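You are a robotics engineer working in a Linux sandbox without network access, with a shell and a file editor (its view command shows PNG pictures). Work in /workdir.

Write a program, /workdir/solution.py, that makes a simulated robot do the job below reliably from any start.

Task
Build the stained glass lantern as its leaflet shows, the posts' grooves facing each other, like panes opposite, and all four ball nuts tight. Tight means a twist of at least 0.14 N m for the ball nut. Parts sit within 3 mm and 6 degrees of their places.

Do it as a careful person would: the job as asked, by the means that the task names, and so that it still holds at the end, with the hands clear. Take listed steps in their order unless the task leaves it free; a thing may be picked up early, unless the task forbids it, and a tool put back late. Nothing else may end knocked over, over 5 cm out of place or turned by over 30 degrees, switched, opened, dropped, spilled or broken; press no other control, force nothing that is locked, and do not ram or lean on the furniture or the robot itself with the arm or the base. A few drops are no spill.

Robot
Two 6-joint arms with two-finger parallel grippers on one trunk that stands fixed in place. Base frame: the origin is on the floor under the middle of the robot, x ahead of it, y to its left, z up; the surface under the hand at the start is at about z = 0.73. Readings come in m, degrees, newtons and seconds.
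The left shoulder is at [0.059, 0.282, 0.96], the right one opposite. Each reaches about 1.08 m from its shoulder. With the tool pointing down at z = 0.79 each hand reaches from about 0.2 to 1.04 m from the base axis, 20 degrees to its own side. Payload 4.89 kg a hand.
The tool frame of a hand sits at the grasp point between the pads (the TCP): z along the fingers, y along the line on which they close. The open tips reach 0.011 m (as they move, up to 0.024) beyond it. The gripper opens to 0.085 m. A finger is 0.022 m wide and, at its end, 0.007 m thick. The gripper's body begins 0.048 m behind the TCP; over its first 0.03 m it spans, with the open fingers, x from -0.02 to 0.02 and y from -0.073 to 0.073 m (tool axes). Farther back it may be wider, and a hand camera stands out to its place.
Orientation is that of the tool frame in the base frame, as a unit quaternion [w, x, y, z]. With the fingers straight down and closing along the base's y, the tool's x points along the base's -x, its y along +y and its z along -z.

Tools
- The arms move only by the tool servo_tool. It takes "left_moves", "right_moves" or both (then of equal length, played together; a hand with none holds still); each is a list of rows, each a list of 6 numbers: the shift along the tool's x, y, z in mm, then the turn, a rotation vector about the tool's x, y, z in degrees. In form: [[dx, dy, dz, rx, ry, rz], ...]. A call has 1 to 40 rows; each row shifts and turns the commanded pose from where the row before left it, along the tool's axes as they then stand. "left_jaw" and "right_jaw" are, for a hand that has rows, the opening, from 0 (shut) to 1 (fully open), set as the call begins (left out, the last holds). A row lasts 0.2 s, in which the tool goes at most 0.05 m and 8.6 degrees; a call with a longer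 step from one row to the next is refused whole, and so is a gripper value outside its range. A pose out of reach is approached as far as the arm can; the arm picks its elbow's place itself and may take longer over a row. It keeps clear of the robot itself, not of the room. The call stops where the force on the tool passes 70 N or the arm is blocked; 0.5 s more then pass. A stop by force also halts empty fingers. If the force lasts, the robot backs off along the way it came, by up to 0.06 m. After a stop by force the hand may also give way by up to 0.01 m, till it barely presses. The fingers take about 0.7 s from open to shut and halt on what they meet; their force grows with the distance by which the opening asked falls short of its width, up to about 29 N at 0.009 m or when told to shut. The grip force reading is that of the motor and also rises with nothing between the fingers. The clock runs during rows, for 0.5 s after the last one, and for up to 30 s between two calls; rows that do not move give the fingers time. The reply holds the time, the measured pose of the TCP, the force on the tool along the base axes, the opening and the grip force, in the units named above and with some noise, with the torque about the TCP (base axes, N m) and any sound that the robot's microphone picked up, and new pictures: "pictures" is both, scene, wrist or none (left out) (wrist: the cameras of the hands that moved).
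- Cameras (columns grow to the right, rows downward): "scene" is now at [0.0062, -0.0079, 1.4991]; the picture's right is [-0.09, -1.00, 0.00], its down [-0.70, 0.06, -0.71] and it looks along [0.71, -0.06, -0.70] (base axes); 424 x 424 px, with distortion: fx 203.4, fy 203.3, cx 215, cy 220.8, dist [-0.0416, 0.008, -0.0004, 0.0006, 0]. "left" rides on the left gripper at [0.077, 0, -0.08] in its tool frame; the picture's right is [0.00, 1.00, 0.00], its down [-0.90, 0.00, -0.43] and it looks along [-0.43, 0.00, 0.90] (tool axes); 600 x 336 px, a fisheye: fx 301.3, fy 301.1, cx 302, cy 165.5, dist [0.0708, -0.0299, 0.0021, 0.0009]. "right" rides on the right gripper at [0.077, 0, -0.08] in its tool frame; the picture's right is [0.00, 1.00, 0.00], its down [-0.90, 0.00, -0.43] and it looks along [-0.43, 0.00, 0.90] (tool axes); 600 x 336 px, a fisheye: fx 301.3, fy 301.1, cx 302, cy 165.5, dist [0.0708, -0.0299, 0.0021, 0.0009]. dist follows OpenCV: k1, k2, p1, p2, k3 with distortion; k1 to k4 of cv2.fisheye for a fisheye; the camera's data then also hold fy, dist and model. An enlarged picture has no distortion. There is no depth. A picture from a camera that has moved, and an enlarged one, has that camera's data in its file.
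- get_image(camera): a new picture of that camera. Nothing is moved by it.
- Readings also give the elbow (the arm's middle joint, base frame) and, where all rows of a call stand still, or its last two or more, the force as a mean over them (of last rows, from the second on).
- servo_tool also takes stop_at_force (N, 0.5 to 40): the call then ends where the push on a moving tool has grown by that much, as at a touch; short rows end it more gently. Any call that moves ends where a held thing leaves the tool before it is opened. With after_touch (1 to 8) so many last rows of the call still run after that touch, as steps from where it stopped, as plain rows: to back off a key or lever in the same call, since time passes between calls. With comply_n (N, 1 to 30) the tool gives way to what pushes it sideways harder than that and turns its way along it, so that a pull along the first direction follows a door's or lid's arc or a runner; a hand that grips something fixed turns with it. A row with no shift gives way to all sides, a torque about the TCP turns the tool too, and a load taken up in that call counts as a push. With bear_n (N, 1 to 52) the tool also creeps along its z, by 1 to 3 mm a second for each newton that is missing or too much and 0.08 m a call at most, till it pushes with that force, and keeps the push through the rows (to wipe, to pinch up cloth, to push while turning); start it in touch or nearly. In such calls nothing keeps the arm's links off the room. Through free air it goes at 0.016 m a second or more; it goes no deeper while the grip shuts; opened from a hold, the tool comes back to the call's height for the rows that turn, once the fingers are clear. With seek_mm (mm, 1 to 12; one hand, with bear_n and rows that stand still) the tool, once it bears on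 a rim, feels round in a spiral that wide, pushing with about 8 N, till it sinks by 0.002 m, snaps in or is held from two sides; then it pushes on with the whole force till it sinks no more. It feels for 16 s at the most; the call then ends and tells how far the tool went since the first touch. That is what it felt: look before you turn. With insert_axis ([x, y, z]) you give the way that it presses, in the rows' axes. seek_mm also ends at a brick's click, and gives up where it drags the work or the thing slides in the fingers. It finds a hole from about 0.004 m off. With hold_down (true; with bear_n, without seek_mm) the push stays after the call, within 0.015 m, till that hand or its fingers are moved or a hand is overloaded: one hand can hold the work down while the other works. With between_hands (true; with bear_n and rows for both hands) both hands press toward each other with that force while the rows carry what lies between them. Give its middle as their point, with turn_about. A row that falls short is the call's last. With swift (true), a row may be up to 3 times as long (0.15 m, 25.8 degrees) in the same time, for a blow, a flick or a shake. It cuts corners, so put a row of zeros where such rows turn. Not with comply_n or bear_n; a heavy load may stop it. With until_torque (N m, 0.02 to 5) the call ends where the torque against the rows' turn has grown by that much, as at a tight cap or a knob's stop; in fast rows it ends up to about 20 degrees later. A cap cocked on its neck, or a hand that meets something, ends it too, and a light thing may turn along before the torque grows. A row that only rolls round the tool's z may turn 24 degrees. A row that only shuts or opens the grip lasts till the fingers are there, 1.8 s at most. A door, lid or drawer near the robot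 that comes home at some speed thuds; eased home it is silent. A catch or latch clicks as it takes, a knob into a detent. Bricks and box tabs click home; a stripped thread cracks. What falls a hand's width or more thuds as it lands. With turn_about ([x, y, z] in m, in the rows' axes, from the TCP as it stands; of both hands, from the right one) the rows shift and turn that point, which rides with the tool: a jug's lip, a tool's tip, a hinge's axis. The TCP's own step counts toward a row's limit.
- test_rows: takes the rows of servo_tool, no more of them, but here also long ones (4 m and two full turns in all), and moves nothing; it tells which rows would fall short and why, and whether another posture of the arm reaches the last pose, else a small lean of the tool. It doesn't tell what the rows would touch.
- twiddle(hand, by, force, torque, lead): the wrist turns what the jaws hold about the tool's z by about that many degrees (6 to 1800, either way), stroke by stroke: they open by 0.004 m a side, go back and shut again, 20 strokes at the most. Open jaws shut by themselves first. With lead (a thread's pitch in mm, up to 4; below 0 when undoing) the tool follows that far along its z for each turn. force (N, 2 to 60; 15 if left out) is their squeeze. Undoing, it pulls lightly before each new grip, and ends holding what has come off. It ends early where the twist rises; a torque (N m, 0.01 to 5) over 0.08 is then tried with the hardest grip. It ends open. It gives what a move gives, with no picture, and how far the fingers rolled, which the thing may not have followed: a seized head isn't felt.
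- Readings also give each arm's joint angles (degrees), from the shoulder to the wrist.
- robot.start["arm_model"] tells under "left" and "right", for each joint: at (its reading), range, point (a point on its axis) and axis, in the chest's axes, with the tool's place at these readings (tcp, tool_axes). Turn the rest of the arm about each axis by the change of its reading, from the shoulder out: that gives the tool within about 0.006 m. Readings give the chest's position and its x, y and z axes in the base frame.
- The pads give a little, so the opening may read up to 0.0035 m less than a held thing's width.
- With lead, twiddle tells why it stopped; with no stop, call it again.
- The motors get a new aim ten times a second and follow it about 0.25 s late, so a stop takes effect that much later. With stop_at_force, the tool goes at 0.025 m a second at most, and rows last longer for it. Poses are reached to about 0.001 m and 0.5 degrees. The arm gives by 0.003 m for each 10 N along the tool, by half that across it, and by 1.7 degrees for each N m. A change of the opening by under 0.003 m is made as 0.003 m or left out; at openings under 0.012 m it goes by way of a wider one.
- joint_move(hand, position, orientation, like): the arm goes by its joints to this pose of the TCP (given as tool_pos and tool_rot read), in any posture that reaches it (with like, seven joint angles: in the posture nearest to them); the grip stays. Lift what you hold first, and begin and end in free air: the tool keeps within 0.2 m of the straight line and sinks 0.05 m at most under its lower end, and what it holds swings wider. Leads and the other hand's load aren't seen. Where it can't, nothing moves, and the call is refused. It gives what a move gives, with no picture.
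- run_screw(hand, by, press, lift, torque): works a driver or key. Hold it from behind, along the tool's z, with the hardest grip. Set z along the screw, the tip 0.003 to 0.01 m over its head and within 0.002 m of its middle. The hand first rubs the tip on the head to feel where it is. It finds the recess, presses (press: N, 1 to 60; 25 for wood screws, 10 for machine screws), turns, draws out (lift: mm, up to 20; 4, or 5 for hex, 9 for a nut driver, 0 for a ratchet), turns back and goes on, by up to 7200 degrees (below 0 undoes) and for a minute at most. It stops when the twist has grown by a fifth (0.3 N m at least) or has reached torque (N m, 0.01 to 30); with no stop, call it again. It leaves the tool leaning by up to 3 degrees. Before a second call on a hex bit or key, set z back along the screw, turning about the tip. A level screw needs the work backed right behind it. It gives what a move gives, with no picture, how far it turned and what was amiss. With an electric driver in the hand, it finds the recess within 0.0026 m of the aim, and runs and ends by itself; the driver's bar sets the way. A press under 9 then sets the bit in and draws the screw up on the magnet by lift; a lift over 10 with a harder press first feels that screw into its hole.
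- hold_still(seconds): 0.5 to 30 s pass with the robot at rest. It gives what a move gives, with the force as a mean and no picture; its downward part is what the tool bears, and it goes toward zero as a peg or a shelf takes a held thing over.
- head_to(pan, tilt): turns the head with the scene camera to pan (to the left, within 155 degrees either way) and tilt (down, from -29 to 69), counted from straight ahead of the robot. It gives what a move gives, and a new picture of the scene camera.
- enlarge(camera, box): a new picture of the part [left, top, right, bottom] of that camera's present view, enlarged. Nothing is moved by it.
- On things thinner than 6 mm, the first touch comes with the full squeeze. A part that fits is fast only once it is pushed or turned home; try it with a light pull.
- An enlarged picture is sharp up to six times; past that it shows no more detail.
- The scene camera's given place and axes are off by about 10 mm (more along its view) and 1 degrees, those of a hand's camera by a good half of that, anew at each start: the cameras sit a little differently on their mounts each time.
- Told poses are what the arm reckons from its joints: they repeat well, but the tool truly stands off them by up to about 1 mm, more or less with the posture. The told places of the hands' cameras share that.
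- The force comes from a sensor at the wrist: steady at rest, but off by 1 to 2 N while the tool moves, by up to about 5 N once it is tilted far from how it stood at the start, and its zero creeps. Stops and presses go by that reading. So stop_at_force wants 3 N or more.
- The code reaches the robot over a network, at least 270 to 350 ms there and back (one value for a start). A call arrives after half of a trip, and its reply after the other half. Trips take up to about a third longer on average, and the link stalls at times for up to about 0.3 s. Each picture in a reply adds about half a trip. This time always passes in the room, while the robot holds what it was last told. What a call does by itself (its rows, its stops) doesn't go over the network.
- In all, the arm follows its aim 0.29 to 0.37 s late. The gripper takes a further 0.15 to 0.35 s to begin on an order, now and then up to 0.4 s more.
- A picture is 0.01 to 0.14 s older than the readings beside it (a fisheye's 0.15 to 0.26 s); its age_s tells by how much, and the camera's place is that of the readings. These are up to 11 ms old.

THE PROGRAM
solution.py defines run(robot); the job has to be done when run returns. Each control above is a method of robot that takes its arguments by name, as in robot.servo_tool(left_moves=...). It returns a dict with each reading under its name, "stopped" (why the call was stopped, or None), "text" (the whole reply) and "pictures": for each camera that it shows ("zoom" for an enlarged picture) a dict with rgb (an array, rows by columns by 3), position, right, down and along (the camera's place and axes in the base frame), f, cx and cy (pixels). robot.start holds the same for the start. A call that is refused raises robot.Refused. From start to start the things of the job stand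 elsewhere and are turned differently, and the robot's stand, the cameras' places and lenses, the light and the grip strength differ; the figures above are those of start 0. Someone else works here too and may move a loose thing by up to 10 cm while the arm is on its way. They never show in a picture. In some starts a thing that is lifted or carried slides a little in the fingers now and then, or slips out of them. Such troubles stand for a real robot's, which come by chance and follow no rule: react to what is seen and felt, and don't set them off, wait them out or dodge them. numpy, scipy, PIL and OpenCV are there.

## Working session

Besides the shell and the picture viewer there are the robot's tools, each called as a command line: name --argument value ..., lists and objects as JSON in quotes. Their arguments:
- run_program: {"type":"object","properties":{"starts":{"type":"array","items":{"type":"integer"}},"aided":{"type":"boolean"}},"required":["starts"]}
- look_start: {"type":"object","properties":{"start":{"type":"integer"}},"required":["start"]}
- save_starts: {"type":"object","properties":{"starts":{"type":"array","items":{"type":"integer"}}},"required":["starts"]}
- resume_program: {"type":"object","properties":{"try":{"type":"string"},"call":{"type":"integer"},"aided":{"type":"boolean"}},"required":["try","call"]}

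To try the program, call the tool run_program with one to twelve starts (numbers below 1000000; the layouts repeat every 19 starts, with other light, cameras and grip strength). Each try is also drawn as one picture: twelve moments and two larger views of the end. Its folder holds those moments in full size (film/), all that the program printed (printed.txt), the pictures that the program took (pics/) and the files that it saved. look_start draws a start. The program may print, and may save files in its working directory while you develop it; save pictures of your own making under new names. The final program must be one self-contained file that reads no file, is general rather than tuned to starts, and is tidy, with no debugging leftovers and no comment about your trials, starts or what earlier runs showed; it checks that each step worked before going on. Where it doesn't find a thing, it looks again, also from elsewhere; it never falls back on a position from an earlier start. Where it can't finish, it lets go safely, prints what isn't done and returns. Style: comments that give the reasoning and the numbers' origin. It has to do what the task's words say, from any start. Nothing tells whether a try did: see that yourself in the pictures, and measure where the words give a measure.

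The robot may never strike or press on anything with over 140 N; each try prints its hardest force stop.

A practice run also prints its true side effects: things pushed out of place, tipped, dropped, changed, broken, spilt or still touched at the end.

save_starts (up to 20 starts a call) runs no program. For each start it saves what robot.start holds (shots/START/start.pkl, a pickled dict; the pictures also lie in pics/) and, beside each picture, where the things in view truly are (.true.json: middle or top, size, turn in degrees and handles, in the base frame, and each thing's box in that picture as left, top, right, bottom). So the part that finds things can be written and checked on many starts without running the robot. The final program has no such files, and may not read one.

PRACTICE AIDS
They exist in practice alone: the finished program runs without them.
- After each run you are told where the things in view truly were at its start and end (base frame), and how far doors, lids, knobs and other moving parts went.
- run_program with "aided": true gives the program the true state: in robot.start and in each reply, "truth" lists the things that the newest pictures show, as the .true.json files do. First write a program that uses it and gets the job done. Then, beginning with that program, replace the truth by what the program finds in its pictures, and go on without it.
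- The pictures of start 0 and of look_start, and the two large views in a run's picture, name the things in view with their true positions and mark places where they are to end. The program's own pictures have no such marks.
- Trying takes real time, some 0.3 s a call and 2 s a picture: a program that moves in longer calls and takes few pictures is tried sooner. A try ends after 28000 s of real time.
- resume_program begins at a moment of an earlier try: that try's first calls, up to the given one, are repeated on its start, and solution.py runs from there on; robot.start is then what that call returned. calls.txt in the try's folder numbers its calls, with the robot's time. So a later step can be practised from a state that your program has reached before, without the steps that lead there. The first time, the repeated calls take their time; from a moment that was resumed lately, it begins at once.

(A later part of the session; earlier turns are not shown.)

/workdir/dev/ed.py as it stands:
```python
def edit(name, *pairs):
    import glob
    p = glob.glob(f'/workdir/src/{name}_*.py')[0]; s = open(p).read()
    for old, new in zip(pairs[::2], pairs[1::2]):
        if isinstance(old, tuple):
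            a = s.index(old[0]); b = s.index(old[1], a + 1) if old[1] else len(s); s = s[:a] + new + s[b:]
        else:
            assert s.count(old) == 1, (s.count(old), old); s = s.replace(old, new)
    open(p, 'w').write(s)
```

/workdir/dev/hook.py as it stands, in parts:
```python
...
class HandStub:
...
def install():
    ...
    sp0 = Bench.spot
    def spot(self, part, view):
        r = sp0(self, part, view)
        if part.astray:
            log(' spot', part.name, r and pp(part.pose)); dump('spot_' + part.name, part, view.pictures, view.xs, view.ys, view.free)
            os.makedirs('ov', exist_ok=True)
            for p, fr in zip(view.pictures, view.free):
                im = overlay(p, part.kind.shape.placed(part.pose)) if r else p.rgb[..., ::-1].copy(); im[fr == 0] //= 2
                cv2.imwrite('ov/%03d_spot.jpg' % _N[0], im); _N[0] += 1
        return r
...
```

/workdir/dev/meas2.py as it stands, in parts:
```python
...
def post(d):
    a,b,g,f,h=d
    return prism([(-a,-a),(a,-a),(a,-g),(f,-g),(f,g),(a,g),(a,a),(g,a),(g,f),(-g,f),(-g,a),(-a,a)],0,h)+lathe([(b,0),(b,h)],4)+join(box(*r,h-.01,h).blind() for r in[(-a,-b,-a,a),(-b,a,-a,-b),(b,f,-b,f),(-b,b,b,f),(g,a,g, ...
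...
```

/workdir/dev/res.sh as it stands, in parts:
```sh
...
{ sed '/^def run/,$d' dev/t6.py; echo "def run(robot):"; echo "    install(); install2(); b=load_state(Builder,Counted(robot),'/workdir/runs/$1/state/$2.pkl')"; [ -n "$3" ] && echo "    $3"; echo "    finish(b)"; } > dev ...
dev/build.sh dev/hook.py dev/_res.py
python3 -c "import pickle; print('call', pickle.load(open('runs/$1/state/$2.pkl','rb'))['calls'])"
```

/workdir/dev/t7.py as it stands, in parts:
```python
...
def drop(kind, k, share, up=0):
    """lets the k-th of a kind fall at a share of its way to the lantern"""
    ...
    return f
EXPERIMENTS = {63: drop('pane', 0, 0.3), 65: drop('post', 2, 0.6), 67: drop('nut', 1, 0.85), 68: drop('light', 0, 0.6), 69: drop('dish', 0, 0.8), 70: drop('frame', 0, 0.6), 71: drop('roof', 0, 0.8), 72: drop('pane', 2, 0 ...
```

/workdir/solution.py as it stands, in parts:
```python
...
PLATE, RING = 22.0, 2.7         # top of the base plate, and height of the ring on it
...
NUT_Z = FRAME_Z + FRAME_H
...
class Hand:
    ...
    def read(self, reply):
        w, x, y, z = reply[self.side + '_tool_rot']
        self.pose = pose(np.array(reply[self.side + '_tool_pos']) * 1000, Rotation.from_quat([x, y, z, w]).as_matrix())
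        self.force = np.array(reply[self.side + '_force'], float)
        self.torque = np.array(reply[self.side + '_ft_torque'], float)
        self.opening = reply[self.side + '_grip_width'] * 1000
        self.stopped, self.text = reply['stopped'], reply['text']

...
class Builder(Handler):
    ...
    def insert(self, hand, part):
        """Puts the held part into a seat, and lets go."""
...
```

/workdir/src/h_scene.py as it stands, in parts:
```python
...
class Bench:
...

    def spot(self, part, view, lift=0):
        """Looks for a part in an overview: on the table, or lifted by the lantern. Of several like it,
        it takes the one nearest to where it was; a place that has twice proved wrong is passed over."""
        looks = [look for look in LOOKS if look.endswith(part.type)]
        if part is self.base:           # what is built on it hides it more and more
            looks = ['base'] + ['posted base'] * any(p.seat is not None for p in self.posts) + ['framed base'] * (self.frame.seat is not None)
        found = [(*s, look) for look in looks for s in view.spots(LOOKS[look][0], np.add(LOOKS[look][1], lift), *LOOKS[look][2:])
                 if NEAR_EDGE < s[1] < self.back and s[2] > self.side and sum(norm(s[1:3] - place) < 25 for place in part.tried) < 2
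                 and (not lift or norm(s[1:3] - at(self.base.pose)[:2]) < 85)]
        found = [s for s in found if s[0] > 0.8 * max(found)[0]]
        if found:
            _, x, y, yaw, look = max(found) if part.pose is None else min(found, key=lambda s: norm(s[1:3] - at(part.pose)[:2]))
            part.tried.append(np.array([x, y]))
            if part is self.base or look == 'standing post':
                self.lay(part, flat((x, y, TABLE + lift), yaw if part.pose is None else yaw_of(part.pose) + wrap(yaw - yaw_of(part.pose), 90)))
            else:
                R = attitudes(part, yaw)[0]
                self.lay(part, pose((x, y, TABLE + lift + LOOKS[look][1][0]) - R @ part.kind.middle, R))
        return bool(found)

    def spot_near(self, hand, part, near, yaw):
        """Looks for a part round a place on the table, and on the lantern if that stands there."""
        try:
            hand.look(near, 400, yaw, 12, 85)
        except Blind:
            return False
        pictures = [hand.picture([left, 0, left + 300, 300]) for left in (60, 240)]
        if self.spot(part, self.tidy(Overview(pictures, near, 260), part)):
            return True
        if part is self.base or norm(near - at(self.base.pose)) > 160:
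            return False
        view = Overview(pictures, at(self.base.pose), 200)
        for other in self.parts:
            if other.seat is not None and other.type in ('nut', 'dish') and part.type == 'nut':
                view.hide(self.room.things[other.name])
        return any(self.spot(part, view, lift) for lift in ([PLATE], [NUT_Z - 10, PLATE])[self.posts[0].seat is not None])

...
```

```bash
cd /workdir && python3 - <<'E'
import sys
sys.path.insert(0,'dev')
from ed import edit
edit('h', """        return any(self.spot(part, view, lift) for lift in ([PLATE], [NUT_Z - 10, PLATE])[self.posts[0].seat is not None])""",
"""        lifts = [NUT_Z - 10] * any(post.seat is not None for post in self.posts) + [PLATE]
        return any(self.spot(part, view, lift) for lift in lifts)""")
s=open('dev/hook.py').read()
s=s.replace("""    def spot(self, part, view):
        r = sp0(self, part, view)""","""    def spot(self, part, view, lift=0):
        r = sp0(self, part, view, lift)""")
open('dev/hook.py','w').write(s)
s=open('dev/t7.py').read()
s=s[:s.index('EXPERIMENTS =')]+"EXPERIMENTS = {65: drop('post', 2, 0.6), 67: drop('nut', 1, 0.85), 69: drop('dish', 0, 0.8), 72: drop('pane', 2, 0.85), 73: drop('nut', 3, 1.0)}\n"
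open('dev/t7.py','w').write(s)
E
dev/build.sh dev/hook.py dev/t7.py && python3 -c "import ast;ast.parse(open('solution.py').read())" && grep -n "tried" src/g_kinds.py && cat dev/res.sh dev/lg.sh
```

```text
77:        self.tried = []         # places where it seemed to lie, since it was last measured
#!/bin/bash
# usage: res.sh run_folder state_tag [extra code]  -> builds a resuming solution.py, prints the call number
cd /workdir
{ sed '/^def run/,$d' dev/t6.py; echo "def run(robot):"; echo "    install(); install2(); b=load_state(Builder,Counted(robot),'/workdir/runs/$1/state/$2.pkl')"; [ -n "$3" ] && echo "    $3"; echo "    finish(b)"; } > dev/_res.py
dev/build.sh dev/hook.py dev/_res.py
python3 -c "import pickle; print('call', pickle.load(open('runs/$1/state/$2.pkl','rb'))['calls'])"
#!/bin/bash
# short view of the logs of the last run
n=$(ls /workdir/runs | tail -1 | cut -c1-3)
for d in /workdir/runs/${n}_*; do echo $d; grep -v -e '^ held' -e '^ lantern' -e '^ follow' -e '^==' -e '^measure' -e '^ aim' -e '^ close_on' -e '^calib' $d/log.txt | cut -c1-${1:-130}; done
```

run_program --starts '[67,69,72,76,77,78,79,80,81,82]'

```text
start 67: the program ran to its end; ended at 2672 s after 1023 calls; force stops 1, the hardest at 76 N; side effects: none; picture: runs/023_start67/film.png
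truly, at the start (base frame, m): lantern base middle [0.704, -0.019, 0.805], turned 91.0 degrees; candle dish middle [0.706, -0.263, 0.746], turned -79.0 degrees; tea light middle [0.563, -0.003, 0.738], turned -172.0 degrees; grooved corner post middle [0.614, 0.273, 0.795], turned 175.0 degrees; grooved corner post middle [0.61, 0.229, 0.795], turned 85.0 degrees; grooved corner post middle [0.606, 0.186, 0.795], turned -95.0 degrees; grooved corner post middle [0.602, 0.142, 0.795], turned 85.0 degrees; tulip pane middle [0.744, 0.264, 0.794], turned 175.0 degrees; diamond pane middle [0.732, 0.132, 0.794], turned 175.0 degrees; tulip pane middle [0.74, 0.22, 0.794], turned 175.0 degrees; diamond pane middle [0.736, 0.176, 0.794], turned 175.0 degrees; top frame middle [0.834, -0.179, 0.756], turned 91.0 degrees; lantern roof middle [0.663, -0.393, 0.756], turned -6.0 degrees; ball nut middle [0.603, -0.278, 0.74], turned 178.0 degrees; ball nut middle [0.896, -0.293, 0.75], turned -72.0 degrees; ball nut middle [0.568, -0.116, 0.74], turned -178.0 degrees
truly, at the end (base frame, m): lantern base middle [0.707, -0.022, 0.805], turned 94.0 degrees; candle dish middle [0.707, -0.022, 0.758], turned -63.0 degrees; tea light middle [0.707, -0.021, 0.763], turned -169.0 degrees; grooved corner post middle [0.749, 0.026, 0.807], turned -172.0 degrees; grooved corner post middle [0.755, -0.064, 0.807], turned 92.0 degrees; grooved corner post middle [0.659, 0.02, 0.807], turned -86.0 degrees; grooved corner post middle [0.665, -0.07, 0.807], turned 4.0 degrees; tulip pane middle [0.704, 0.023, 0.806], turned -176.0 degrees; diamond pane middle [0.662, -0.025, 0.806], turned 94.0 degrees; tulip pane middle [0.71, -0.066, 0.806], turned -176.0 degrees; diamond pane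 middle [0.752, -0.018, 0.806], turned 93.0 degrees; top frame middle [0.707, -0.021, 0.866], turned 94.0 degrees; lantern roof middle [0.707, -0.021, 0.89], turned 94.0 degrees; ball nut middle [0.659, 0.02, 0.882], turned 142.0 degrees; ball nut middle [0.665, -0.07, 0.882], turned 76.0 degrees; ball nut middle [0.748, 0.026, 0.882], turned -89.0 degrees
nut 4: it slipped out of the fingers
nut 1: the fingers missed the nut 1
nut 2: dropped for a test
nut 2: the right hand was stopped on its way: stopped in row 14 (right hand): the force on the tool passed its limit at 76 N (the readings are from after the stop); the commanded pose is now the measured one
The lantern is built, and all four nuts are tight.

start 69: the program ran to its end; ended at 663 s after 353 calls; force stops 0; side effects: none; picture: runs/023_start69/film.png
truly, at the start (base frame, m): lantern base middle [0.558, -0.157, 0.805], turned -93.0 degrees; candle dish middle [0.527, -0.346, 0.746], turned -13.0 degrees; tea light middle [0.453, -0.526, 0.738], turned -64.0 degrees; grooved corner post middle [0.452, 0.191, 0.795], turned 174.0 degrees; grooved corner post middle [0.447, 0.147, 0.795], turned 84.0 degrees; grooved corner post middle [0.443, 0.103, 0.795], turned -96.0 degrees; grooved corner post middle [0.438, 0.059, 0.795], turned 84.0 degrees; tulip pane middle [0.581, 0.179, 0.794], turned 174.0 degrees; diamond pane middle [0.568, 0.048, 0.794], turned 174.0 degrees; tulip pane middle [0.577, 0.135, 0.794], turned 174.0 degrees; diamond pane middle [0.572, 0.091, 0.794], turned 174.0 degrees; top frame middle [0.633, -0.307, 0.756], turned 90.0 degrees; lantern roof middle [0.366, -0.087, 0.756], turned 35.0 degrees; ball nut middle [0.693, -0.478, 0.74], turned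 -72.0 degrees; ball nut middle [0.403, -0.405, 0.74], turned 179.0 degrees; ball nut middle [0.397, -0.203, 0.74], turned 78.0 degrees
truly, at the end (base frame, m): lantern base middle [0.558, -0.157, 0.805], turned -93.0 degrees; candle dish middle [0.558, -0.156, 0.758], turned 48.0 degrees; tea light middle [0.453, -0.526, 0.738], turned -64.0 degrees; grooved corner post middle [0.452, 0.191, 0.795], turned 174.0 degrees; grooved corner post middle [0.447, 0.147, 0.795], turned 84.0 degrees; grooved corner post middle [0.443, 0.103, 0.795], turned -96.0 degrees; grooved corner post middle [0.438, 0.059, 0.795], turned 84.0 degrees; tulip pane middle [0.581, 0.179, 0.794], turned 174.0 degrees; diamond pane middle [0.568, 0.048, 0.794], turned 174.0 degrees; tulip pane middle [0.577, 0.135, 0.794], turned 174.0 degrees; diamond pane middle [0.572, 0.091, 0.794], turned 174.0 degrees; top frame middle [0.633, -0.307, 0.756], turned 90.0 degrees; lantern roof middle [0.366, -0.087, 0.756], turned 35.0 degrees; ball nut middle [0.693, -0.478, 0.74], turned -72.0 degrees; ball nut middle [0.403, -0.405, 0.74], turned 179.0 degrees; ball nut middle [0.285, 0.056, 0.742], turned -90.0 degrees
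dish: dropped for a test
dish: the dish is no longer where it was
dish: the dish is not in its seat
dish: the dish was not found
dish: the dish was not found
dish: the dish was not found
dish: the dish was not found
Stopped: the dish could not be built in.
Not built in: dish, light, post 1, post 2, post 3, post 4, pane 1, pane 2, pane 3, pane 4, frame, nut 1, nut 2, nut 3, nut 4, roof.

start 72: the program ran to its end; ended at 3091 s after 1047 calls; force stops 0; side effects: none; picture: runs/023_start72/film.png
truly, at the start (base frame, m): lantern base middle [0.754, -0.019, 0.805], turned -97.0 degrees; candle dish middle [0.881, -0.075, 0.736], turned -94.0 degrees; tea light middle [0.597, -0.348, 0.744], turned -50.0 degrees; grooved corner post middle [0.668, 0.237, 0.795], turned -155.0 degrees; grooved corner post middle [0.686, 0.197, 0.795], turned 115.0 degrees; grooved corner post middle [0.705, 0.157, 0.795], turned -65.0 degrees; grooved corner post middle [0.723, 0.117, 0.795], turned 115.0 degrees; tulip pane middle [0.785, 0.293, 0.794], turned -155.0 degrees; diamond pane middle [0.84, 0.173, 0.794], turned -155.0 degrees; tulip pane middle [0.804, 0.253, 0.794], turned -155.0 degrees; diamond pane middle [0.822, 0.213, 0.794], turned -155.0 degrees; top frame middle [0.814, -0.25, 0.756], turned 88.0 degrees; lantern roof middle [0.6, -0.001, 0.756], turned -96.0 degrees; ball nut middle [0.638, -0.157, 0.742], turned 96.0 degrees; ball nut middle [0.653, -0.294, 0.75], turned -27.0 degrees; ball nut middle [0.735, -0.152, 0.74], turned 57.0 degrees
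truly, at the end (base frame, m): lantern base middle [0.754, -0.019, 0.805], turned -97.0 degrees; candle dish middle [0.755, -0.019, 0.758], turned -54.0 degrees; tea light middle [0.754, -0.02, 0.763], turned -41.0 degrees; grooved corner post middle [0.794, -0.07, 0.807], turned 174.0 degrees; grooved corner post middle [0.805, 0.02, 0.807], turned 173.0 degrees; grooved corner post middle [0.716, 0.031, 0.807], turned -97.0 degrees; grooved corner post middle [0.704, -0.058, 0.807], turned -10.0 degrees; tulip pane middle [0.76, 0.026, 0.806], turned 173.0 degrees; diamond pane middle [0.8, -0.024, 0.806], turned -98.0 degrees; tulip pane middle [0.748, -0.064, 0.806], turned 172.0 degrees; diamond pane middle [0.711, -0.013, 0.806], turned 83.0 degrees; top frame middle [0.755, -0.02, 0.866], turned 83.0 degrees; lantern roof middle [0.756, -0.02, 0.89], turned -97.0 degrees; ball nut middle [0.704, -0.058, 0.882], turned 83.0 degrees; ball nut middle [0.715, 0.031, 0.882], turned 56.0 degrees; ball nut middle [0.805, 0.02, 0.882], turned 29.0 degrees
post 1: it slipped out of the fingers
post 1: neither hand can get at the post 1
pane 3: dropped for a test
pane 3: the pane 3 was not recognised
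pane 4: the pane 4 sticks on its way down
pane 4: the pane 4 sticks on its way down
pane 3: the pane 3 was not recognised
The lantern is built, and all four nuts are tight.

start 76: the program ran to its end; ended at 2377 s after 801 calls; force stops 0; side effects: none; picture: runs/023_start76/film.png
truly, at the start (base frame, m): lantern base middle [0.717, -0.031, 0.805], turned -94.0 degrees; candle dish middle [0.539, -0.065, 0.736], turned 128.0 degrees; tea light middle [0.866, 0.027, 0.738], turned -75.0 degrees; grooved corner post middle [0.602, 0.22, 0.795], turned -177.0 degrees; grooved corner post middle [0.604, 0.176, 0.795], turned 93.0 degrees; grooved corner post middle [0.607, 0.133, 0.795], turned -87.0 degrees; grooved corner post middle [0.609, 0.089, 0.795], turned 93.0 degrees; tulip pane middle [0.732, 0.229, 0.794], turned -177.0 degrees; diamond pane middle [0.739, 0.097, 0.794], turned -177.0 degrees; tulip pane middle [0.734, 0.185, 0.794], turned -177.0 degrees; diamond pane middle [0.736, 0.141, 0.794], turned -177.0 degrees; top frame middle [0.84, -0.194, 0.756], turned 88.0 degrees; lantern roof middle [0.699, -0.444, 0.756], turned -158.0 degrees; ball nut middle [0.623, -0.256, 0.74], turned 161.0 degrees; ball nut middle [0.922, -0.243, 0.74], turned -114.0 degrees; ball nut middle [0.639, -0.353, 0.74], turned -94.0 degrees
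truly, at the end (base frame, m): lantern base middle [0.717, -0.031, 0.805], turned -94.0 degrees; candle dish middle [0.716, -0.031, 0.758], turned 168.0 degrees; tea light middle [0.716, -0.031, 0.763], turned -97.0 degrees; grooved corner post middle [0.765, 0.01, 0.807], turned 176.0 degrees; grooved corner post middle [0.758, -0.08, 0.807], turned 86.0 degrees; grooved corner post middle [0.675, 0.017, 0.807], turned -95.0 degrees; grooved corner post middle [0.668, -0.073, 0.807], turned -5.0 degrees; tulip pane middle [0.72, 0.013, 0.806], turned 176.0 degrees; diamond pane middle [0.671, -0.029, 0.806], turned -94.0 degrees; tulip pane middle [0.713, -0.076, 0.806], turned 176.0 degrees; diamond pane middle [0.762, -0.036, 0.806], turned -94.0 degrees; top frame middle [0.717, -0.031, 0.866], turned 86.0 degrees; lantern roof middle [0.717, -0.031, 0.89], turned -95.0 degrees; ball nut middle [0.758, -0.079, 0.882], turned 144.0 degrees; ball nut middle [0.765, 0.01, 0.882], turned -83.0 degrees; ball nut middle [0.675, 0.017, 0.882], turned 170.0 degrees
The lantern is built, and all four nuts are tight.

start 77: the program ran to its end; ended at 2457 s after 861 calls; force stops 0; side effects: none; picture: runs/023_start77/film.png
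truly, at the start (base frame, m): lantern base middle [0.707, -0.034, 0.805], turned 153.0 degrees; candle dish middle [0.548, -0.415, 0.736], turned 57.0 degrees; tea light middle [0.443, -0.09, 0.738], turned -102.0 degrees; grooved corner post middle [0.6, 0.265, 0.795], turned -170.0 degrees; grooved corner post middle [0.608, 0.221, 0.795], turned 100.0 degrees; grooved corner post middle [0.615, 0.178, 0.795], turned -80.0 degrees; grooved corner post middle [0.623, 0.135, 0.795], turned 100.0 degrees; tulip pane middle [0.728, 0.289, 0.794], turned -170.0 degrees; diamond pane middle [0.751, 0.159, 0.794], turned -170.0 degrees; tulip pane middle [0.735, 0.246, 0.794], turned -170.0 degrees; diamond pane middle [0.743, 0.202, 0.794], turned -170.0 degrees; top frame middle [0.733, -0.207, 0.756], turned 90.0 degrees; lantern roof middle [0.525, -0.226, 0.765], turned 53.0 degrees; ball nut middle [0.56, -0.004, 0.74], turned -64.0 degrees; ball nut middle [0.482, -0.308, 0.74], turned -127.0 degrees; ball nut middle [0.67, -0.368, 0.74], turned -106.0 degrees
truly, at the end (base frame, m): lantern base middle [0.706, -0.034, 0.805], turned 153.0 degrees; candle dish middle [0.706, -0.034, 0.758], turned 115.0 degrees; tea light middle [0.706, -0.034, 0.763], turned -102.0 degrees; grooved corner post middle [0.767, -0.015, 0.807], turned 153.0 degrees; grooved corner post middle [0.725, -0.095, 0.807], turned 65.0 degrees; grooved corner post middle [0.687, 0.027, 0.807], turned -123.0 degrees; grooved corner post middle [0.645, -0.053, 0.807], turned -25.0 degrees; tulip pane middle [0.665, -0.012, 0.806], turned -117.0 degrees; diamond pane middle [0.685, -0.075, 0.806], turned 152.0 degrees; tulip pane middle [0.746, -0.054, 0.806], turned -118.0 degrees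; diamond pane middle [0.727, 0.005, 0.806], turned 152.0 degrees; top frame middle [0.707, -0.033, 0.866], turned 62.0 degrees; lantern roof middle [0.707, -0.033, 0.89], turned 62.0 degrees; ball nut middle [0.645, -0.053, 0.882], turned 117.0 degrees; ball nut middle [0.725, -0.094, 0.882], turned 104.0 degrees; ball nut middle [0.767, -0.015, 0.882], turned 33.0 degrees
dish: the dish is no longer where it was
nut 2: the nut 2 is no longer where it was
nut 2: the nut 2 is no longer where it was
nut 2: the nut 2 is no longer where it was
The lantern is built, and all four nuts are tight.

start 78: the program ran to its end; ended at 2350 s after 823 calls; force stops 0; side effects: none; picture: runs/023_start78/film.png
truly, at the start (base frame, m): lantern base middle [0.534, -0.121, 0.805], turned -84.0 degrees; candle dish middle [0.58, -0.535, 0.736], turned 161.0 degrees; tea light middle [0.391, -0.3, 0.738], turned -142.0 degrees; grooved corner post middle [0.486, 0.159, 0.795], turned -167.0 degrees; grooved corner post middle [0.495, 0.116, 0.795], turned 103.0 degrees; grooved corner post middle [0.505, 0.073, 0.795], turned -77.0 degrees; grooved corner post middle [0.514, 0.03, 0.795], turned 103.0 degrees; tulip pane middle [0.612, 0.188, 0.794], turned -167.0 degrees; diamond pane middle [0.641, 0.06, 0.794], turned -167.0 degrees; tulip pane middle [0.622, 0.145, 0.794], turned -167.0 degrees; diamond pane middle [0.631, 0.103, 0.794], turned -167.0 degrees; top frame middle [0.633, -0.307, 0.756], turned 90.0 degrees; lantern roof middle [0.424, -0.401, 0.764], turned -37.0 degrees; ball nut middle [0.664, -0.216, 0.74], turned -31.0 degrees; ball nut middle [0.73, -0.211, 0.74], turned -14.0 degrees; ball nut middle [0.408, -0.224, 0.74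], turned 34.0 degrees
truly, at the end (base frame, m): lantern base middle [0.534, -0.121, 0.805], turned -83.0 degrees; candle dish middle [0.533, -0.121, 0.758], turned 179.0 degrees; tea light middle [0.534, -0.121, 0.763], turned -136.0 degrees; grooved corner post middle [0.573, -0.071, 0.807], turned -174.0 degrees; grooved corner post middle [0.584, -0.161, 0.807], turned 94.0 degrees; grooved corner post middle [0.484, -0.082, 0.807], turned -81.0 degrees; grooved corner post middle [0.494, -0.171, 0.807], turned 5.0 degrees; tulip pane middle [0.528, -0.077, 0.806], turned -173.0 degrees; diamond pane middle [0.49, -0.126, 0.806], turned -83.0 degrees; tulip pane middle [0.539, -0.167, 0.806], turned -173.0 degrees; diamond pane middle [0.579, -0.115, 0.806], turned -83.0 degrees; top frame middle [0.534, -0.121, 0.866], turned 97.0 degrees; lantern roof middle [0.534, -0.122, 0.89], turned 6.0 degrees; ball nut middle [0.573, -0.071, 0.882], turned -115.0 degrees; ball nut middle [0.583, -0.161, 0.882], turned -167.0 degrees; ball nut middle [0.494, -0.171, 0.882], turned -117.0 degrees
The lantern is built, and all four nuts are tight.

start 79: the program ran to its end; ended at 2755 s after 962 calls; force stops 0; side effects: none; picture: runs/023_start79/film.png
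truly, at the start (base frame, m): lantern base middle [0.84, -0.022, 0.805], turned -94.0 degrees; candle dish middle [0.721, -0.311, 0.742], turned -134.0 degrees; tea light middle [0.813, -0.131, 0.745], turned -114.0 degrees; grooved corner post middle [0.722, 0.287, 0.795], turned 177.0 degrees; grooved corner post middle [0.719, 0.243, 0.795], turned 87.0 degrees; grooved corner post middle [0.717, 0.199, 0.795], turned -93.0 degrees; grooved corner post middle [0.714, 0.155, 0.795], turned 87.0 degrees; tulip pane middle [0.852, 0.282, 0.794], turned 177.0 degrees; diamond pane middle [0.844, 0.15, 0.794], turned 177.0 degrees; tulip pane middle [0.849, 0.238, 0.794], turned 177.0 degrees; diamond pane middle [0.847, 0.194, 0.794], turned 177.0 degrees; top frame middle [0.933, -0.207, 0.756], turned 90.0 degrees; lantern roof middle [0.758, -0.434, 0.756], turned 36.0 degrees; ball nut middle [0.954, -0.403, 0.74], turned -17.0 degrees; ball nut middle [0.968, -0.364, 0.74], turned -101.0 degrees; ball nut middle [0.949, -0.031, 0.74], turned 77.0 degrees
truly, at the end (base frame, m): lantern base middle [0.754, 0.027, 0.805], turned -70.0 degrees; candle dish middle [0.754, 0.028, 0.758], turned -112.0 degrees; tea light middle [0.754, 0.028, 0.763], turned -123.0 degrees; grooved corner post middle [0.781, 0.086, 0.807], turned -160.0 degrees; grooved corner post middle [0.812, 0.001, 0.807], turned 108.0 degrees; grooved corner post middle [0.696, 0.054, 0.807], turned -69.0 degrees; grooved corner post middle [0.727, -0.03, 0.807], turned 20.0 degrees; tulip pane middle [0.738, 0.07, 0.806], turned -159.0 degrees; diamond pane middle [0.712, 0.012, 0.806], turned 110.0 degrees; tulip pane middle [0.769, -0.014, 0.806], turned -160.0 degrees; diamond pane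 middle [0.797, 0.043, 0.806], turned 110.0 degrees; top frame middle [0.754, 0.028, 0.866], turned 110.0 degrees; lantern roof middle [0.754, 0.027, 0.89], turned 110.0 degrees; ball nut middle [0.728, -0.03, 0.882], turned -166.0 degrees; ball nut middle [0.696, 0.054, 0.882], turned -27.0 degrees; ball nut middle [0.781, 0.085, 0.882], turned -110.0 degrees
dish: it slipped out of the fingers
dish: it slipped out of the fingers
post 1: it slipped out of the fingers
nut 1: it slipped out of the fingers
The lantern is built, and all four nuts are tight.

start 80: the program ran to its end; ended at 1351 s after 656 calls; force stops 0; side effects: none; picture: runs/023_start80/film.png
truly, at the start (base frame, m): lantern base middle [0.606, -0.073, 0.805], turned -4.0 degrees; candle dish middle [0.614, -0.26, 0.746], turned -60.0 degrees; tea light middle [0.822, -0.448, 0.738], turned -68.0 degrees; grooved corner post middle [0.539, 0.221, 0.795], turned 174.0 degrees; grooved corner post middle [0.535, 0.178, 0.795], turned 84.0 degrees; grooved corner post middle [0.53, 0.134, 0.795], turned -96.0 degrees; grooved corner post middle [0.526, 0.09, 0.795], turned 84.0 degrees; tulip pane middle [0.669, 0.21, 0.794], turned 174.0 degrees; diamond pane middle [0.656, 0.079, 0.794], turned 174.0 degrees; tulip pane middle [0.664, 0.166, 0.794], turned 174.0 degrees; diamond pane middle [0.66, 0.123, 0.794], turned 174.0 degrees; top frame middle [0.74, -0.239, 0.756], turned 92.0 degrees; lantern roof middle [0.384, -0.169, 0.756], turned -115.0 degrees; ball nut middle [0.576, -0.401, 0.739], turned -46.0 degrees; ball nut middle [0.758, -0.36, 0.75], turned -69.0 degrees; ball nut middle [0.567, -0.189, 0.75], turned -163.0 degrees
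truly, at the end (base frame, m): lantern base middle [0.605, -0.073, 0.805], turned -4.0 degrees; candle dish middle [0.606, -0.073, 0.758], turned -25.0 degrees; tea light middle [0.607, -0.073, 0.763], turned -51.0 degrees; grooved corner post middle [0.654, -0.031, 0.807], turned 175.0 degrees; grooved corner post middle [0.648, -0.121, 0.807], turned 86.0 degrees; grooved corner post middle [0.564, -0.025, 0.807], turned -93.0 degrees; grooved corner post middle [0.557, -0.114, 0.807], turned -4.0 degrees; tulip pane middle [0.609, -0.027, 0.806], turned 176.0 degrees; diamond pane middle [0.561, -0.07, 0.806], turned 86.0 degrees; tulip pane middle [0.602, -0.118, 0.806], turned 176.0 degrees; diamond pane middle [0.65, -0.077, 0.806], turned 86.0 degrees; top frame middle [0.715, -0.225, 0.756], turned 100.0 degrees; lantern roof middle [0.384, -0.169, 0.756], turned -115.0 degrees; ball nut middle [0.576, -0.401, 0.739], turned -46.0 degrees; ball nut middle [0.763, -0.359, 0.75], turned 11.0 degrees; ball nut middle [0.36, -0.019, 0.742], turned -64.0 degrees
dish: the fingers missed the dish
dish: the fingers missed the dish
light: it slipped out of the fingers
frame: the fingers missed the frame
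frame: the fingers missed the frame
frame: the fingers missed the frame
frame: the fingers missed the frame
frame: the fingers missed the frame
frame: the fingers missed the frame
frame: the fingers missed the frame
Stopped: the frame could not be built in.
Not built in: frame, nut 1, nut 2, nut 3, nut 4, roof.

start 81: the program ran to its end; ended at 2291 s after 785 calls; force stops 0; side effects: none; picture: runs/023_start81/film.png
truly, at the start (base frame, m): lantern base middle [0.679, -0.02, 0.805], turned -3.0 degrees; candle dish middle [0.43, -0.273, 0.736], turned 29.0 degrees; tea light middle [0.682, -0.16, 0.748], turned -56.0 degrees; grooved corner post middle [0.649, 0.239, 0.795], turned -175.0 degrees; grooved corner post middle [0.653, 0.195, 0.795], turned 95.0 degrees; grooved corner post middle [0.657, 0.151, 0.795], turned -85.0 degrees; grooved corner post middle [0.661, 0.107, 0.795], turned 95.0 degrees; tulip pane middle [0.778, 0.253, 0.794], turned -175.0 degrees; diamond pane middle [0.79, 0.121, 0.794], turned -175.0 degrees; tulip pane middle [0.782, 0.209, 0.794], turned -175.0 degrees; diamond pane middle [0.786, 0.165, 0.794], turned -175.0 degrees; top frame middle [0.783, -0.207, 0.756], turned 90.0 degrees; lantern roof middle [0.833, -0.011, 0.756], turned -164.0 degrees; ball nut middle [0.829, -0.365, 0.74], turned 119.0 degrees; ball nut middle [0.541, -0.128, 0.74], turned -171.0 degrees; ball nut middle [0.873, -0.141, 0.74], turned 14.0 degrees
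truly, at the end (base frame, m): lantern base middle [0.678, -0.02, 0.805], turned -3.0 degrees; candle dish middle [0.678, -0.02, 0.758], turned 82.0 degrees; tea light middle [0.679, -0.02, 0.763], turned -16.0 degrees; grooved corner post middle [0.726, 0.022, 0.807], turned 176.0 degrees; grooved corner post middle [0.72, -0.068, 0.807], turned 86.0 degrees; grooved corner post middle [0.636, 0.028, 0.807], turned -94.0 degrees; grooved corner post middle [0.63, -0.062, 0.807], turned -3.0 degrees; tulip pane middle [0.682, 0.025, 0.806], turned 176.0 degrees; diamond pane middle [0.633, -0.016, 0.806], turned 86.0 degrees; tulip pane middle [0.675, -0.064, 0.806], turned 176.0 degrees; diamond pane middle [0.723, -0.022, 0.806], turned -94.0 degrees; top frame middle [0.678, -0.02, 0.866], turned 86.0 degrees; lantern roof middle [0.678, -0.02, 0.89], turned 176.0 degrees; ball nut middle [0.726, 0.022, 0.882], turned -85.0 degrees; ball nut middle [0.721, -0.067, 0.882], turned -4.0 degrees; ball nut middle [0.636, 0.028, 0.882], turned -136.0 degrees
The lantern is built, and all four nuts are tight.

start 82: the program ran to its end; ended at 2712 s after 999 calls; force stops 0; side effects: none; picture: runs/023_start82/film.png
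truly, at the start (base frame, m): lantern base middle [0.627, -0.077, 0.805], turned 82.0 degrees; candle dish middle [0.554, -0.278, 0.746], turned 42.0 degrees; tea light middle [0.505, -0.03, 0.738], turned 34.0 degrees; grooved corner post middle [0.604, 0.247, 0.795], turned 162.0 degrees; grooved corner post middle [0.59, 0.206, 0.795], turned 72.0 degrees; grooved corner post middle [0.576, 0.164, 0.795], turned -108.0 degrees; grooved corner post middle [0.562, 0.122, 0.795], turned 72.0 degrees; tulip pane middle [0.728, 0.208, 0.794], turned 162.0 degrees; diamond pane middle [0.686, 0.083, 0.794], turned 162.0 degrees; tulip pane middle [0.714, 0.166, 0.794], turned 162.0 degrees; diamond pane middle [0.7, 0.124, 0.794], turned 162.0 degrees; top frame middle [0.723, -0.289, 0.756], turned 100.0 degrees; lantern roof middle [0.68, -0.456, 0.764], turned -118.0 degrees; ball nut middle [0.802, -0.413, 0.75], turned -123.0 degrees; ball nut middle [0.738, -0.157, 0.74], turned 104.0 degrees; ball nut middle [0.466, -0.364, 0.74], turned -143.0 degrees
truly, at the end (base frame, m): lantern base middle [0.627, -0.076, 0.805], turned 82.0 degrees; candle dish middle [0.627, -0.076, 0.758], turned 91.0 degrees; tea light middle [0.627, -0.077, 0.763], turned 40.0 degrees; grooved corner post middle [0.678, -0.038, 0.807], turned 172.0 degrees; grooved corner post middle [0.666, -0.127, 0.807], turned 83.0 degrees; grooved corner post middle [0.589, -0.026, 0.807], turned -98.0 degrees; grooved corner post middle [0.576, -0.115, 0.807], turned -8.0 degrees; tulip pane middle [0.671, -0.084, 0.806], turned 82.0 degrees; diamond pane middle [0.621, -0.122, 0.806], turned 172.0 degrees; tulip pane middle [0.583, -0.072, 0.806], turned 82.0 degrees; diamond pane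 middle [0.633, -0.032, 0.806], turned 172.0 degrees; top frame middle [0.627, -0.077, 0.866], turned 82.0 degrees; lantern roof middle [0.627, -0.078, 0.89], turned -98.0 degrees; ball nut middle [0.576, -0.115, 0.882], turned 11.0 degrees; ball nut middle [0.588, -0.026, 0.882], turned -110.0 degrees; ball nut middle [0.665, -0.127, 0.882], turned 40.0 degrees
post 1: the post 1 sticks on its way down
The lantern is built, and all four nuts are tight.
```

```bash
cd /workdir && grep -n -i -e "frame" -e "dish" -e "short" -e close_on runs/023_start80/log.txt | cut -c1-200 | head -70; grep -n "gripper_force\|grip_width" runs/023_start80/printed.txt | head
```

```text
6: short -0.2 (20, np.float64(5.7138263579183155), 5) False
7: close_on #55 nut 3 tool [ 571.3 -188.8  770.4] yaw 162.17 tilt 178.28 held [-0.67  0.   -0.33] F [-0.2  0.   0.4] T [  0. -20.  10.] open 19.7 
10:##### dish
11:measure dish [ 612.78 -258.45  746.51] yaw 1.72 tilt 0.21 q 0.93 moved [ 0.78 -0.45 10.16] 0.5s
12: follow dish q 0.89 [-0.81 -0.01 -0.41] [ 0.08 -0.14  0.23]
13: short 0.0 (46.2, 0, 4) False
14:!! close_on the fingers missed the dish
15:TROUBLE dish the fingers missed the dish [ 612.3 -258.9  816.8] yaw -147.84 tilt 179.77
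16:##### dish
17:measure dish [ 606.44 -255.07  746.58] yaw 0.35 tilt 0.09 q 0.74 moved [-6.34  3.38  0.07] 0.4s
18: follow dish q 0.93 [ 0.02 -0.4  -0.36] [-0.16 -0.04  0.36]
19: short 0.3 (46.2, 0, 4) False
20:!! close_on the fingers missed the dish
21:TROUBLE dish the fingers missed the dish [ 606.2 -255.7  816.7] yaw 120.92 tilt 180.00
22:##### dish
23:measure dish [ 605.32 -253.54  746.24] yaw -0.66 tilt 1.11 q 0.53 moved [-1.12  1.54 -0.34] 0.4s
24: follow dish q 0.90 [ 0.57 -2.42 -0.62] [ 0.    0.88 -0.06]
25: short -0.4 (46.2, 0, 4) False
26: close_on #98 dish tool [ 605.9 -256.1  771.1] yaw -135.59 tilt 179.43 held [ 0.01  0.   -0.23] F [-1.3  0.4  0.7] T [ -60. -180.    0.] open 45.6 
27: held dish q 0.89 [ 0.45 -0.17 -0.37] [-0.12  0.39  0.01] open 45.6
29: held dish q 0.89 [-0.11  0.06  0.05] [-0.05 -0.12 -0.04] open 45.6
30: held dish q 0.91 [ 0.28 -0.01 -0.33] [ 0.01  0.17 -0.04] open 45.6
37: follow dish q 0.82 [-0.82  0.61 -0.03] [0.22 0.19 0.89]
38: sits dish q 0.82 [-0.22  1.   -0.03] [ 0.29 -0.01  0.89]
39:== state dish call 132
43: short 0.3 (38.2, 0, 4) False
44: close_on #143 light tool [ 821.8 -450.2  768.6] yaw 153.65 tilt 180.00 held [0.02 0.   1.65] F [-1.1  0.5  3.3] T [ -10. -100.   10.] open 36.0 
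50: short -0.0 (38.2, np.float64(0.9391558299739475), 5) False
51: close_on #157 light tool [ 818.6 -456.   761.4] yaw -118.05 tilt 168.37 held [ 0.11  0.   -0.03] F [-0.9 -0.1  0. ] T [ -20. -130.   40.] open 37.7 
56: short 0.1 (38.2, 0, 4) False
57: close_on #177 light tool [428.1 -62.2 768.1] yaw -164.49 tilt 179.54 held [0.38 0.   1.57] F [-1.4 -0.2  5. ] T [ 70. -90.   0.] open 36.7 
72: short 0.1 (20, 0, 4) False
73: close_on #216 post 1 tool [538.8 222.2 846.4] yaw -95.59 tilt 179.84 held [0.01 0.   0.15] F [ 0.7  0.  -0.2] T [-20. 120.  10.] open 20.1 
91: short 0.2 (20, 0, 4) False
92: close_on #249 post 2 tool [535.3 178.8 846.3] yaw -95.51 tilt 179.68 held [0.31 0.   0.23] F [1.1 0.7 0.2] T [-100.  170.   10.] open 20.1 
109: short 0.8 (20, 0, 4) False
110: close_on #294 post 3 tool [530.5 134.3 847.2] yaw -95.59 tilt 179.64 held [-0.13  0.    0.76] F [1.9 0.1 0. ] T [-30. 250.  10.] open 20.1 
127: short 0.4 (20, 0, 4) False
128: close_on #330 post 4 tool [526.9  90.  846. ] yaw 174.16 tilt 179.68 held [ 0.26  0.   -0.64] F [ 1.6  0.6 -0.4] T [-80. 250.  10.] open 20.1 
151: short -0.3 (3.6, 0, 4) False
152: close_on #391 pane 1 tool [669.4 211.  844.5] yaw 174.62 tilt 178.87 held [ 0.72  0.   -0.13] F [ 1.7 -1.9 -0.5] T [-170.  170.  -50.] open 4.4 
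168: short 0.4 (3.6, 0, 4) False
169: close_on #432 pane 2 tool [664.2 167.9 846. ] yaw 174.38 tilt 179.02 held [0.2  0.   0.49] F [ 1.1 -2.5  0.9] T [-130.  220.  -20.] open 4.4 
185: short 1.0 (3.6, 0, 4) False
186: close_on #469 pane 3 tool [658.9 123.8 844.7] yaw 174.84 tilt 179.33 held [-0.44  0.   -0.14] F [ 1.3 -2.   0.7] T [-190.  240.  -40.] open 4.4 
202: short 0.5 (3.6, 0, 4) False
203: close_on #510 pane 4 tool [656.5  81.2 844.7] yaw 175.65 tilt 179.17 held [0.39 0.   0.55] F [ 1.6 -1.  -0.2] T [-180.  240.  -20.] open 4.4 
218:##### frame
219:measure frame [ 737.38 -239.29  757.34] yaw 2.06 tilt 0.71 q 0.95 moved [1.38 0.71 2.34] 0.6s
220: follow frame q 0.93 [-0.07  0.12  0.15] [ 0.27 -0.29 -0.06]
221: short -0.4 (28, 0, 4) False
222:!! close_on the fingers missed the frame
223:TROUBLE frame the fingers missed the frame [ 692.5 -241.2  827. ] yaw 92.27 tilt 179.23
224:##### frame
225:measure frame [ 738.35 -239.01  757.2 ] yaw 2.07 tilt 0.64 q 0.93 moved [ 0.97  0.28 -0.14] 0.8s
226: follow frame q 0.99 [ 0.21 -0.12  0.04] [ 0.   -0.26 -0.04]
227: short 0.2 (28, 0, 4) False
228:!! close_on the fingers missed the frame
229:TROUBLE frame the fingers missed the frame [ 737.8 -194.8  826.8] yaw -177.94 tilt 179.53
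230:##### frame
231:measure frame [ 740.76 -222.23  757.19] yaw 7.59 tilt 0.44 q 1.01 moved [ 2.41 16.78 -0.  ] 0.7s
232: follow frame q 0.99 [0.15 0.08 0.08] [ 0.09 -0.16  0.01]
233: short -0.1 (28, 0, 4) False
234:!! close_on the fingers missed the frame
235:TROUBLE frame the fingers missed the frame [ 735.4 -178.   826.2] yaw -172.09 tilt 179.77
236:##### frame
237:measure frame [ 740.55 -221.68  757.33] yaw 8.26 tilt 0.58 q 1.01 moved [-0.2   0.54  0.14] 0.6s
238: follow frame q 0.98 [ 0.44  0.03 -0.2 ] [-0.36 -0.3  -0.03]
239: short -0.0 (28, 0, 4) False
240:!! close_on the fingers missed the frame
```

```bash
cd /workdir && cat src/g_kinds.py | sed -n 1,175p
```

```text
# ---------------------------------------------------------------- the parts, and how to hold them

# The pose is the tool's, in the part's frame. Fingers that stop short of it by spare still get a hold.
Grasp = namedtuple('Grasp', 'pose width cost spare', defaults=(0, 4))


def round_boxes(radius, height):
    """Three boxes that together hold a cylinder closely."""
    return [(-a * radius, a * radius, -b * radius, b * radius, 0, height) for a, b in ((1, 0.45), (0.8, 0.8), (0.45, 1))]


def diameters(height, width, depth, step=15):
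    return [(Z * height, rot(Z * yaw) @ Y, width, depth) for yaw in range(0, 180, step)]


class Kind:
    """What is known of one kind of part.

    boxes: its bulk. skin: the part of its surface that shows the colour by which it is found.
    pinches: (middle, axis, width, depth): where the fingers can shut on it, and how far past that middle
    their tips may go. Those at the first one's height serve to build it in, with the tips at the height tips.
    rocks: from this tilt it falls back upright; that is well short of where its weight stands over its edge.
    lies: the other tilts at which it can be laid down.
    """

    def __init__(self, shape, boxes, pinches, tips, rocks=0, skin=None, gap=14.0, middle=None, lies=(90, 180)):
        self.shape, self.boxes, self.pinches, self.skin, self.gap = shape, boxes, pinches, skin or shape, gap
        self.rocks, self.tilts = rocks, [*range(0, rocks + 1, 8), *lies]
        self.middle = Z * (middle or (self.skin.vertices[:, 2].max() + self.skin.vertices[:, 2].min()) / 2)
        self.grasps = [Grasp(hand_pose((*place[:2], tips + tip_z(width)), heading(axis) + turn), width)
                       for place, axis, width, _ in pinches if place[2] == pinches[0][0][2] for turn in (-90, 90)]
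        self.balls = np.vstack([self.fill(np.reshape(b, (3, 2))) for b in boxes])
        self.bulk = join(box(*b).blind() for b in boxes)

    @staticmethod
    def fill(bounds):
        radius = min(np.ptp(bounds, axis=1).min() / 2, 10)
        lines = [np.linspace(a + radius, b - radius, int((b - a - 2 * radius) / 16 + 1.99)) for a, b in bounds]
        return np.array([(x, y, z, radius) for x in lines[0] for y in lines[1] for z in lines[2]])

    def wide(self, width):
        return min(width + self.gap, 85)


KINDS = {
    # The base is only slid, by the square part of a rod.
    'base': Kind(BASE, [(-66, 66, -66, 66, 0, PLATE)]
                 + [(x * ROD_AT - 3.5, x * ROD_AT + 3.5, y * ROD_AT - 3.5, y * ROD_AT + 3.5, 0, ROD_TOP) for x, y in CORNERS],
                 [(np.array([x * ROD_AT, y * ROD_AT, 115]), axis, 6.9, 12) for x, y in CORNERS for axis in (X, Y)], 103),
    # The tips have to end above the ring that takes the dish, and above the dish that takes the light.
    'dish': Kind(DISH, round_boxes(23, 11.3), diameters(5.6, 46.2, 12), 4.5, 72),
    'light': Kind(LIGHT, round_boxes(19, 16), diameters(7.2, 38.2, 12), 7.5, 64, lathe([(19.1, 14.5), (0, 14.5)])),
    'post': Kind(POST, [(-10, 10, -10, 10, 0, POST_H)], diameters(POST_H - 16, 20, 9, 90), POST_H - 27, gap=10, lies=[90]),
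    # A pane that lies flat can only be taken by its edges.
    'pane': Kind(PANE, [(-PANE_W / 2, PANE_W / 2, -2, 2, 0, PANE_H)],
                 [(Z * (PANE_H - 16), Y, PANE_T, 12), *((Z * z, X, PANE_W, 4) for z in (20, PANE_H / 2, PANE_H - 20))],
                 PANE_H - 28, rocks=-1, lies=[90]),
    'frame': Kind(FRAME, [(-59, 59, -59, -31, 0, FRAME_H), (-59, 59, 31, 59, 0, FRAME_H), (-59, -31, -31, 31, 0, FRAME_H),
                          (31, 59, -31, 31, 0, FRAME_H)],
                  [(45 * s * axis + 4 * Z, axis, 28, 4) for axis in (X, Y) for s in (-1, 1)], 0.8, 48),
    # A nut that has rolled against something can still be taken by its ends.
    'nut': Kind(NUT, round_boxes(10, 12) + [(-6, 6, -6, 6, 12, 25)], diameters(7, 20, 9, 10) + [(Z * 12.5, Z, 25, 9)],
                2.0, 32, middle=8),
    'roof': Kind(ROOF, [(-35, 35, -35, 35, 0, 12), (-22, 22, -22, 22, 12, 24), (-10, 10, -10, 10, 24, 52)],
                 diameters(46, 17.9, 9) + diameters(7.3, 70.1, 7, 90), 37, 48, lathe([(31, 8.7), (8, 32)], 4)),
}


class Part:
    def __init__(self, kind, name):
        self.type, self.kind, self.name = kind, KINDS[kind], name
        self.pose = None        # where it is, or was last seen
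        self.lost = False       # it has left the fingers, and has not been looked for since
        self.astray = False     # it has fallen or was moved, so it may lie in any way
        self.tried = []         # places where it seemed to lie, since it was last measured
        self.missed = []        # tool poses at which the fingers did not get hold of it
        self.held = None        # its pose in the tool frame, while it is in a hand
        self.taken = None       # the same, as it was when the fingers shut or when it last slid
        self.width = None       # of the pinch in which it is held
        self.seat = None        # its pose in the frame of the base, once it is built in
        self.slot = None        # of a pane, its pose on the board
        self.colours = None     # of a pane, as it stood there

    def grasp(self):
        return Grasp(inv(self.held), self.width)

    def outline(self, T=None, margin=0.0):
        """Corners of its boxes in the base frame."""
        corners = [(x, y, z) for b in np.array(self.kind.boxes) + margin * np.array([-1, 1] * 3)
                   for x in b[:2] for y in b[2:4] for z in b[4:]]
        return apply(self.pose if T is None else T, corners)


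def levelled(T, kind, axis=None):
    """The pose turned about the part's middle till one of its axes, the steepest if none is named, is vertical."""
    up = max([*T[:3, :3].T, *-T[:3, :3].T], key=lambda a: a[2]) if axis is None else T[:3, :3] @ axis
    R = rot(unit(np.cross(up, Z)) * np.degrees(np.arccos(min(up[2], 1)))) @ T[:3, :3]
    return pose(apply(T, kind.middle) - R @ kind.middle, R)


def lowest(T, balls):
    return (apply(T, balls[:, :3])[:, 2] - balls[:, 3]).min()


def landings(kind, grasp):
    """(tilt, pose over a table at z = 0) in which a part that is held like this can be set down, the best first.
    Those past kind.rocks leave it lying."""
    balls = moved_balls(grasp.pose, hand_balls(round(grasp.width)))
    fingers = balls[:, 3] < 4
    body = np.vstack([np.c_[kind.shape.vertices, np.zeros(len(kind.shape.vertices))], balls[fingers]])
    rest = np.vstack([balls[~fingers], moved_balls(grasp.pose, np.array([(0, 0, -Arm.HAND, 76)]))])
    if abs(grasp.pose[2, 1]) > 0.5:         # held by its ends
        options = [(90, hand_pose((0, 0, 0), 0) @ inv(grasp.pose))]
    else:
        options = [(tilt, spin(grasp.pose[:3, 1], sign * tilt)) for tilt in kind.tilts for sign in (1, -1)[:1 + (0 < tilt < 180)]]
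    for tilt, T in options:
        T = shift(z=0.7 - lowest(T, body)) @ T
        if lowest(T, rest) > 3 and (T @ grasp.pose)[2, 2] < -0.05:
            yield tilt, T


def leaning_grasps(part):
    """Grasps of a part however it lies, with the hand at any lean. The finger tips go as low as the ground
    lets them or, at a cost, stay higher to clear a board's edge."""
    ground = apply(part.pose, part.kind.shape.vertices)[:, 2].min() + (-0.3 if part.type == 'pane' else 0.7)
    for place, axis, width, depth in part.kind.pinches:
        middle, axis = apply(part.pose, place), part.pose[:3, :3] @ axis
        for y in (axis, -axis) if abs(axis[2]) < 0.5 else ():
            x = unit(np.cross(Z, y))
            for lean in (-33, -22, -11, 0, 11, 22, 33, 45):
                # The more the hand leans, the nearer the lower corner of its pads comes to the middle.
                side, down = np.sign(lean) * PAD, np.cross(x, y)
                T = (pose(middle, np.c_[x, y, down]) @ shift(-side * (1 - abs(lean) / 45), 0, depth)
                     @ spin(Y, lean) @ shift(side, 0, -tip_z(width)))
                rise = max(ground - min(lowest(T, hand_balls(round(w))) for w in (width, part.kind.wide(width))), 0) / -down[2]
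                for back in [rise] + [depth - left for left in (3, 1) if depth - left > rise + 1]:
                    if back < depth - 0.5:
                        yield Grasp(inv(part.pose) @ shift(*-back * down) @ T, width,
                                    abs(lean) / 12 + 8 * abs(y[2]) + 3 * max(back - depth + 4, 0), min(depth - back + 0.5, 5))


# ---------------------------------------------------------------- measuring a part in close pictures

def in_colour(picture, material):
    """The picture with nothing in it but how much each pixel looks like the material."""
    out = copy(picture)
    out.plain = True
    out.logs = np.dstack([cv2.GaussianBlur(MATERIALS[material](*cv2.split(against_table(picture))), (0, 0), 2)] * 3)
    return out


def agreement(picture, shape):
    """For a picture from in_colour: its share inside the shape's outline less that in a band round it."""
    mask = silhouette(picture, apply(inv(picture.camera), shape.vertices), shape.faces)
    side = int(np.sqrt(mask.sum()) / 6) * 2 + 1
    free = silhouette(picture, apply(inv(picture.hand.mount), picture.own.vertices), picture.own.faces) == 0
    inside, band = free & (mask > 0), free & (cv2.dilate(mask, np.ones((side, side), np.uint8)) > mask)
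    share = picture.logs[::2, ::2, 0]
    return float(share[inside].mean() - share[band].mean()) if inside.any() and band.any() else 0.0


def crossing(pictures, points):
    """The point nearest to the rays from each camera through its point."""
    across = [np.eye(3) - np.outer(*[unit(point - at(p.camera))] * 2) for p, point in zip(pictures, points)]
    return np.linalg.lstsq(sum(across), sum(A @ point for A, point in zip(across, points)), rcond=None)[0]


def attitudes(part, yaw):
    """The ways in which a small part may lie: flat, or tilted on a board's edge; a nut mostly on its side."""
    tilts = {'nut': [(90, 20), (110, 20), (68, 30), (20, 60), (180, 360)], 'frame': [(10, 90)]}.get(part.type, [(18, 45)])
    if part.astray and part.type != 'nut':
        tilts += [(8, 90), (35, 30), (55, 30)] + [(tilt, 20) for tilt in (90, 115, 140) if part.type in ('dish', 'light', 'roof')]
    level = rot(Z * yaw) @ (rot(Y * 90) @ rot(Z * 90) if part.type in ('post', 'pane') else np.eye(3))
```

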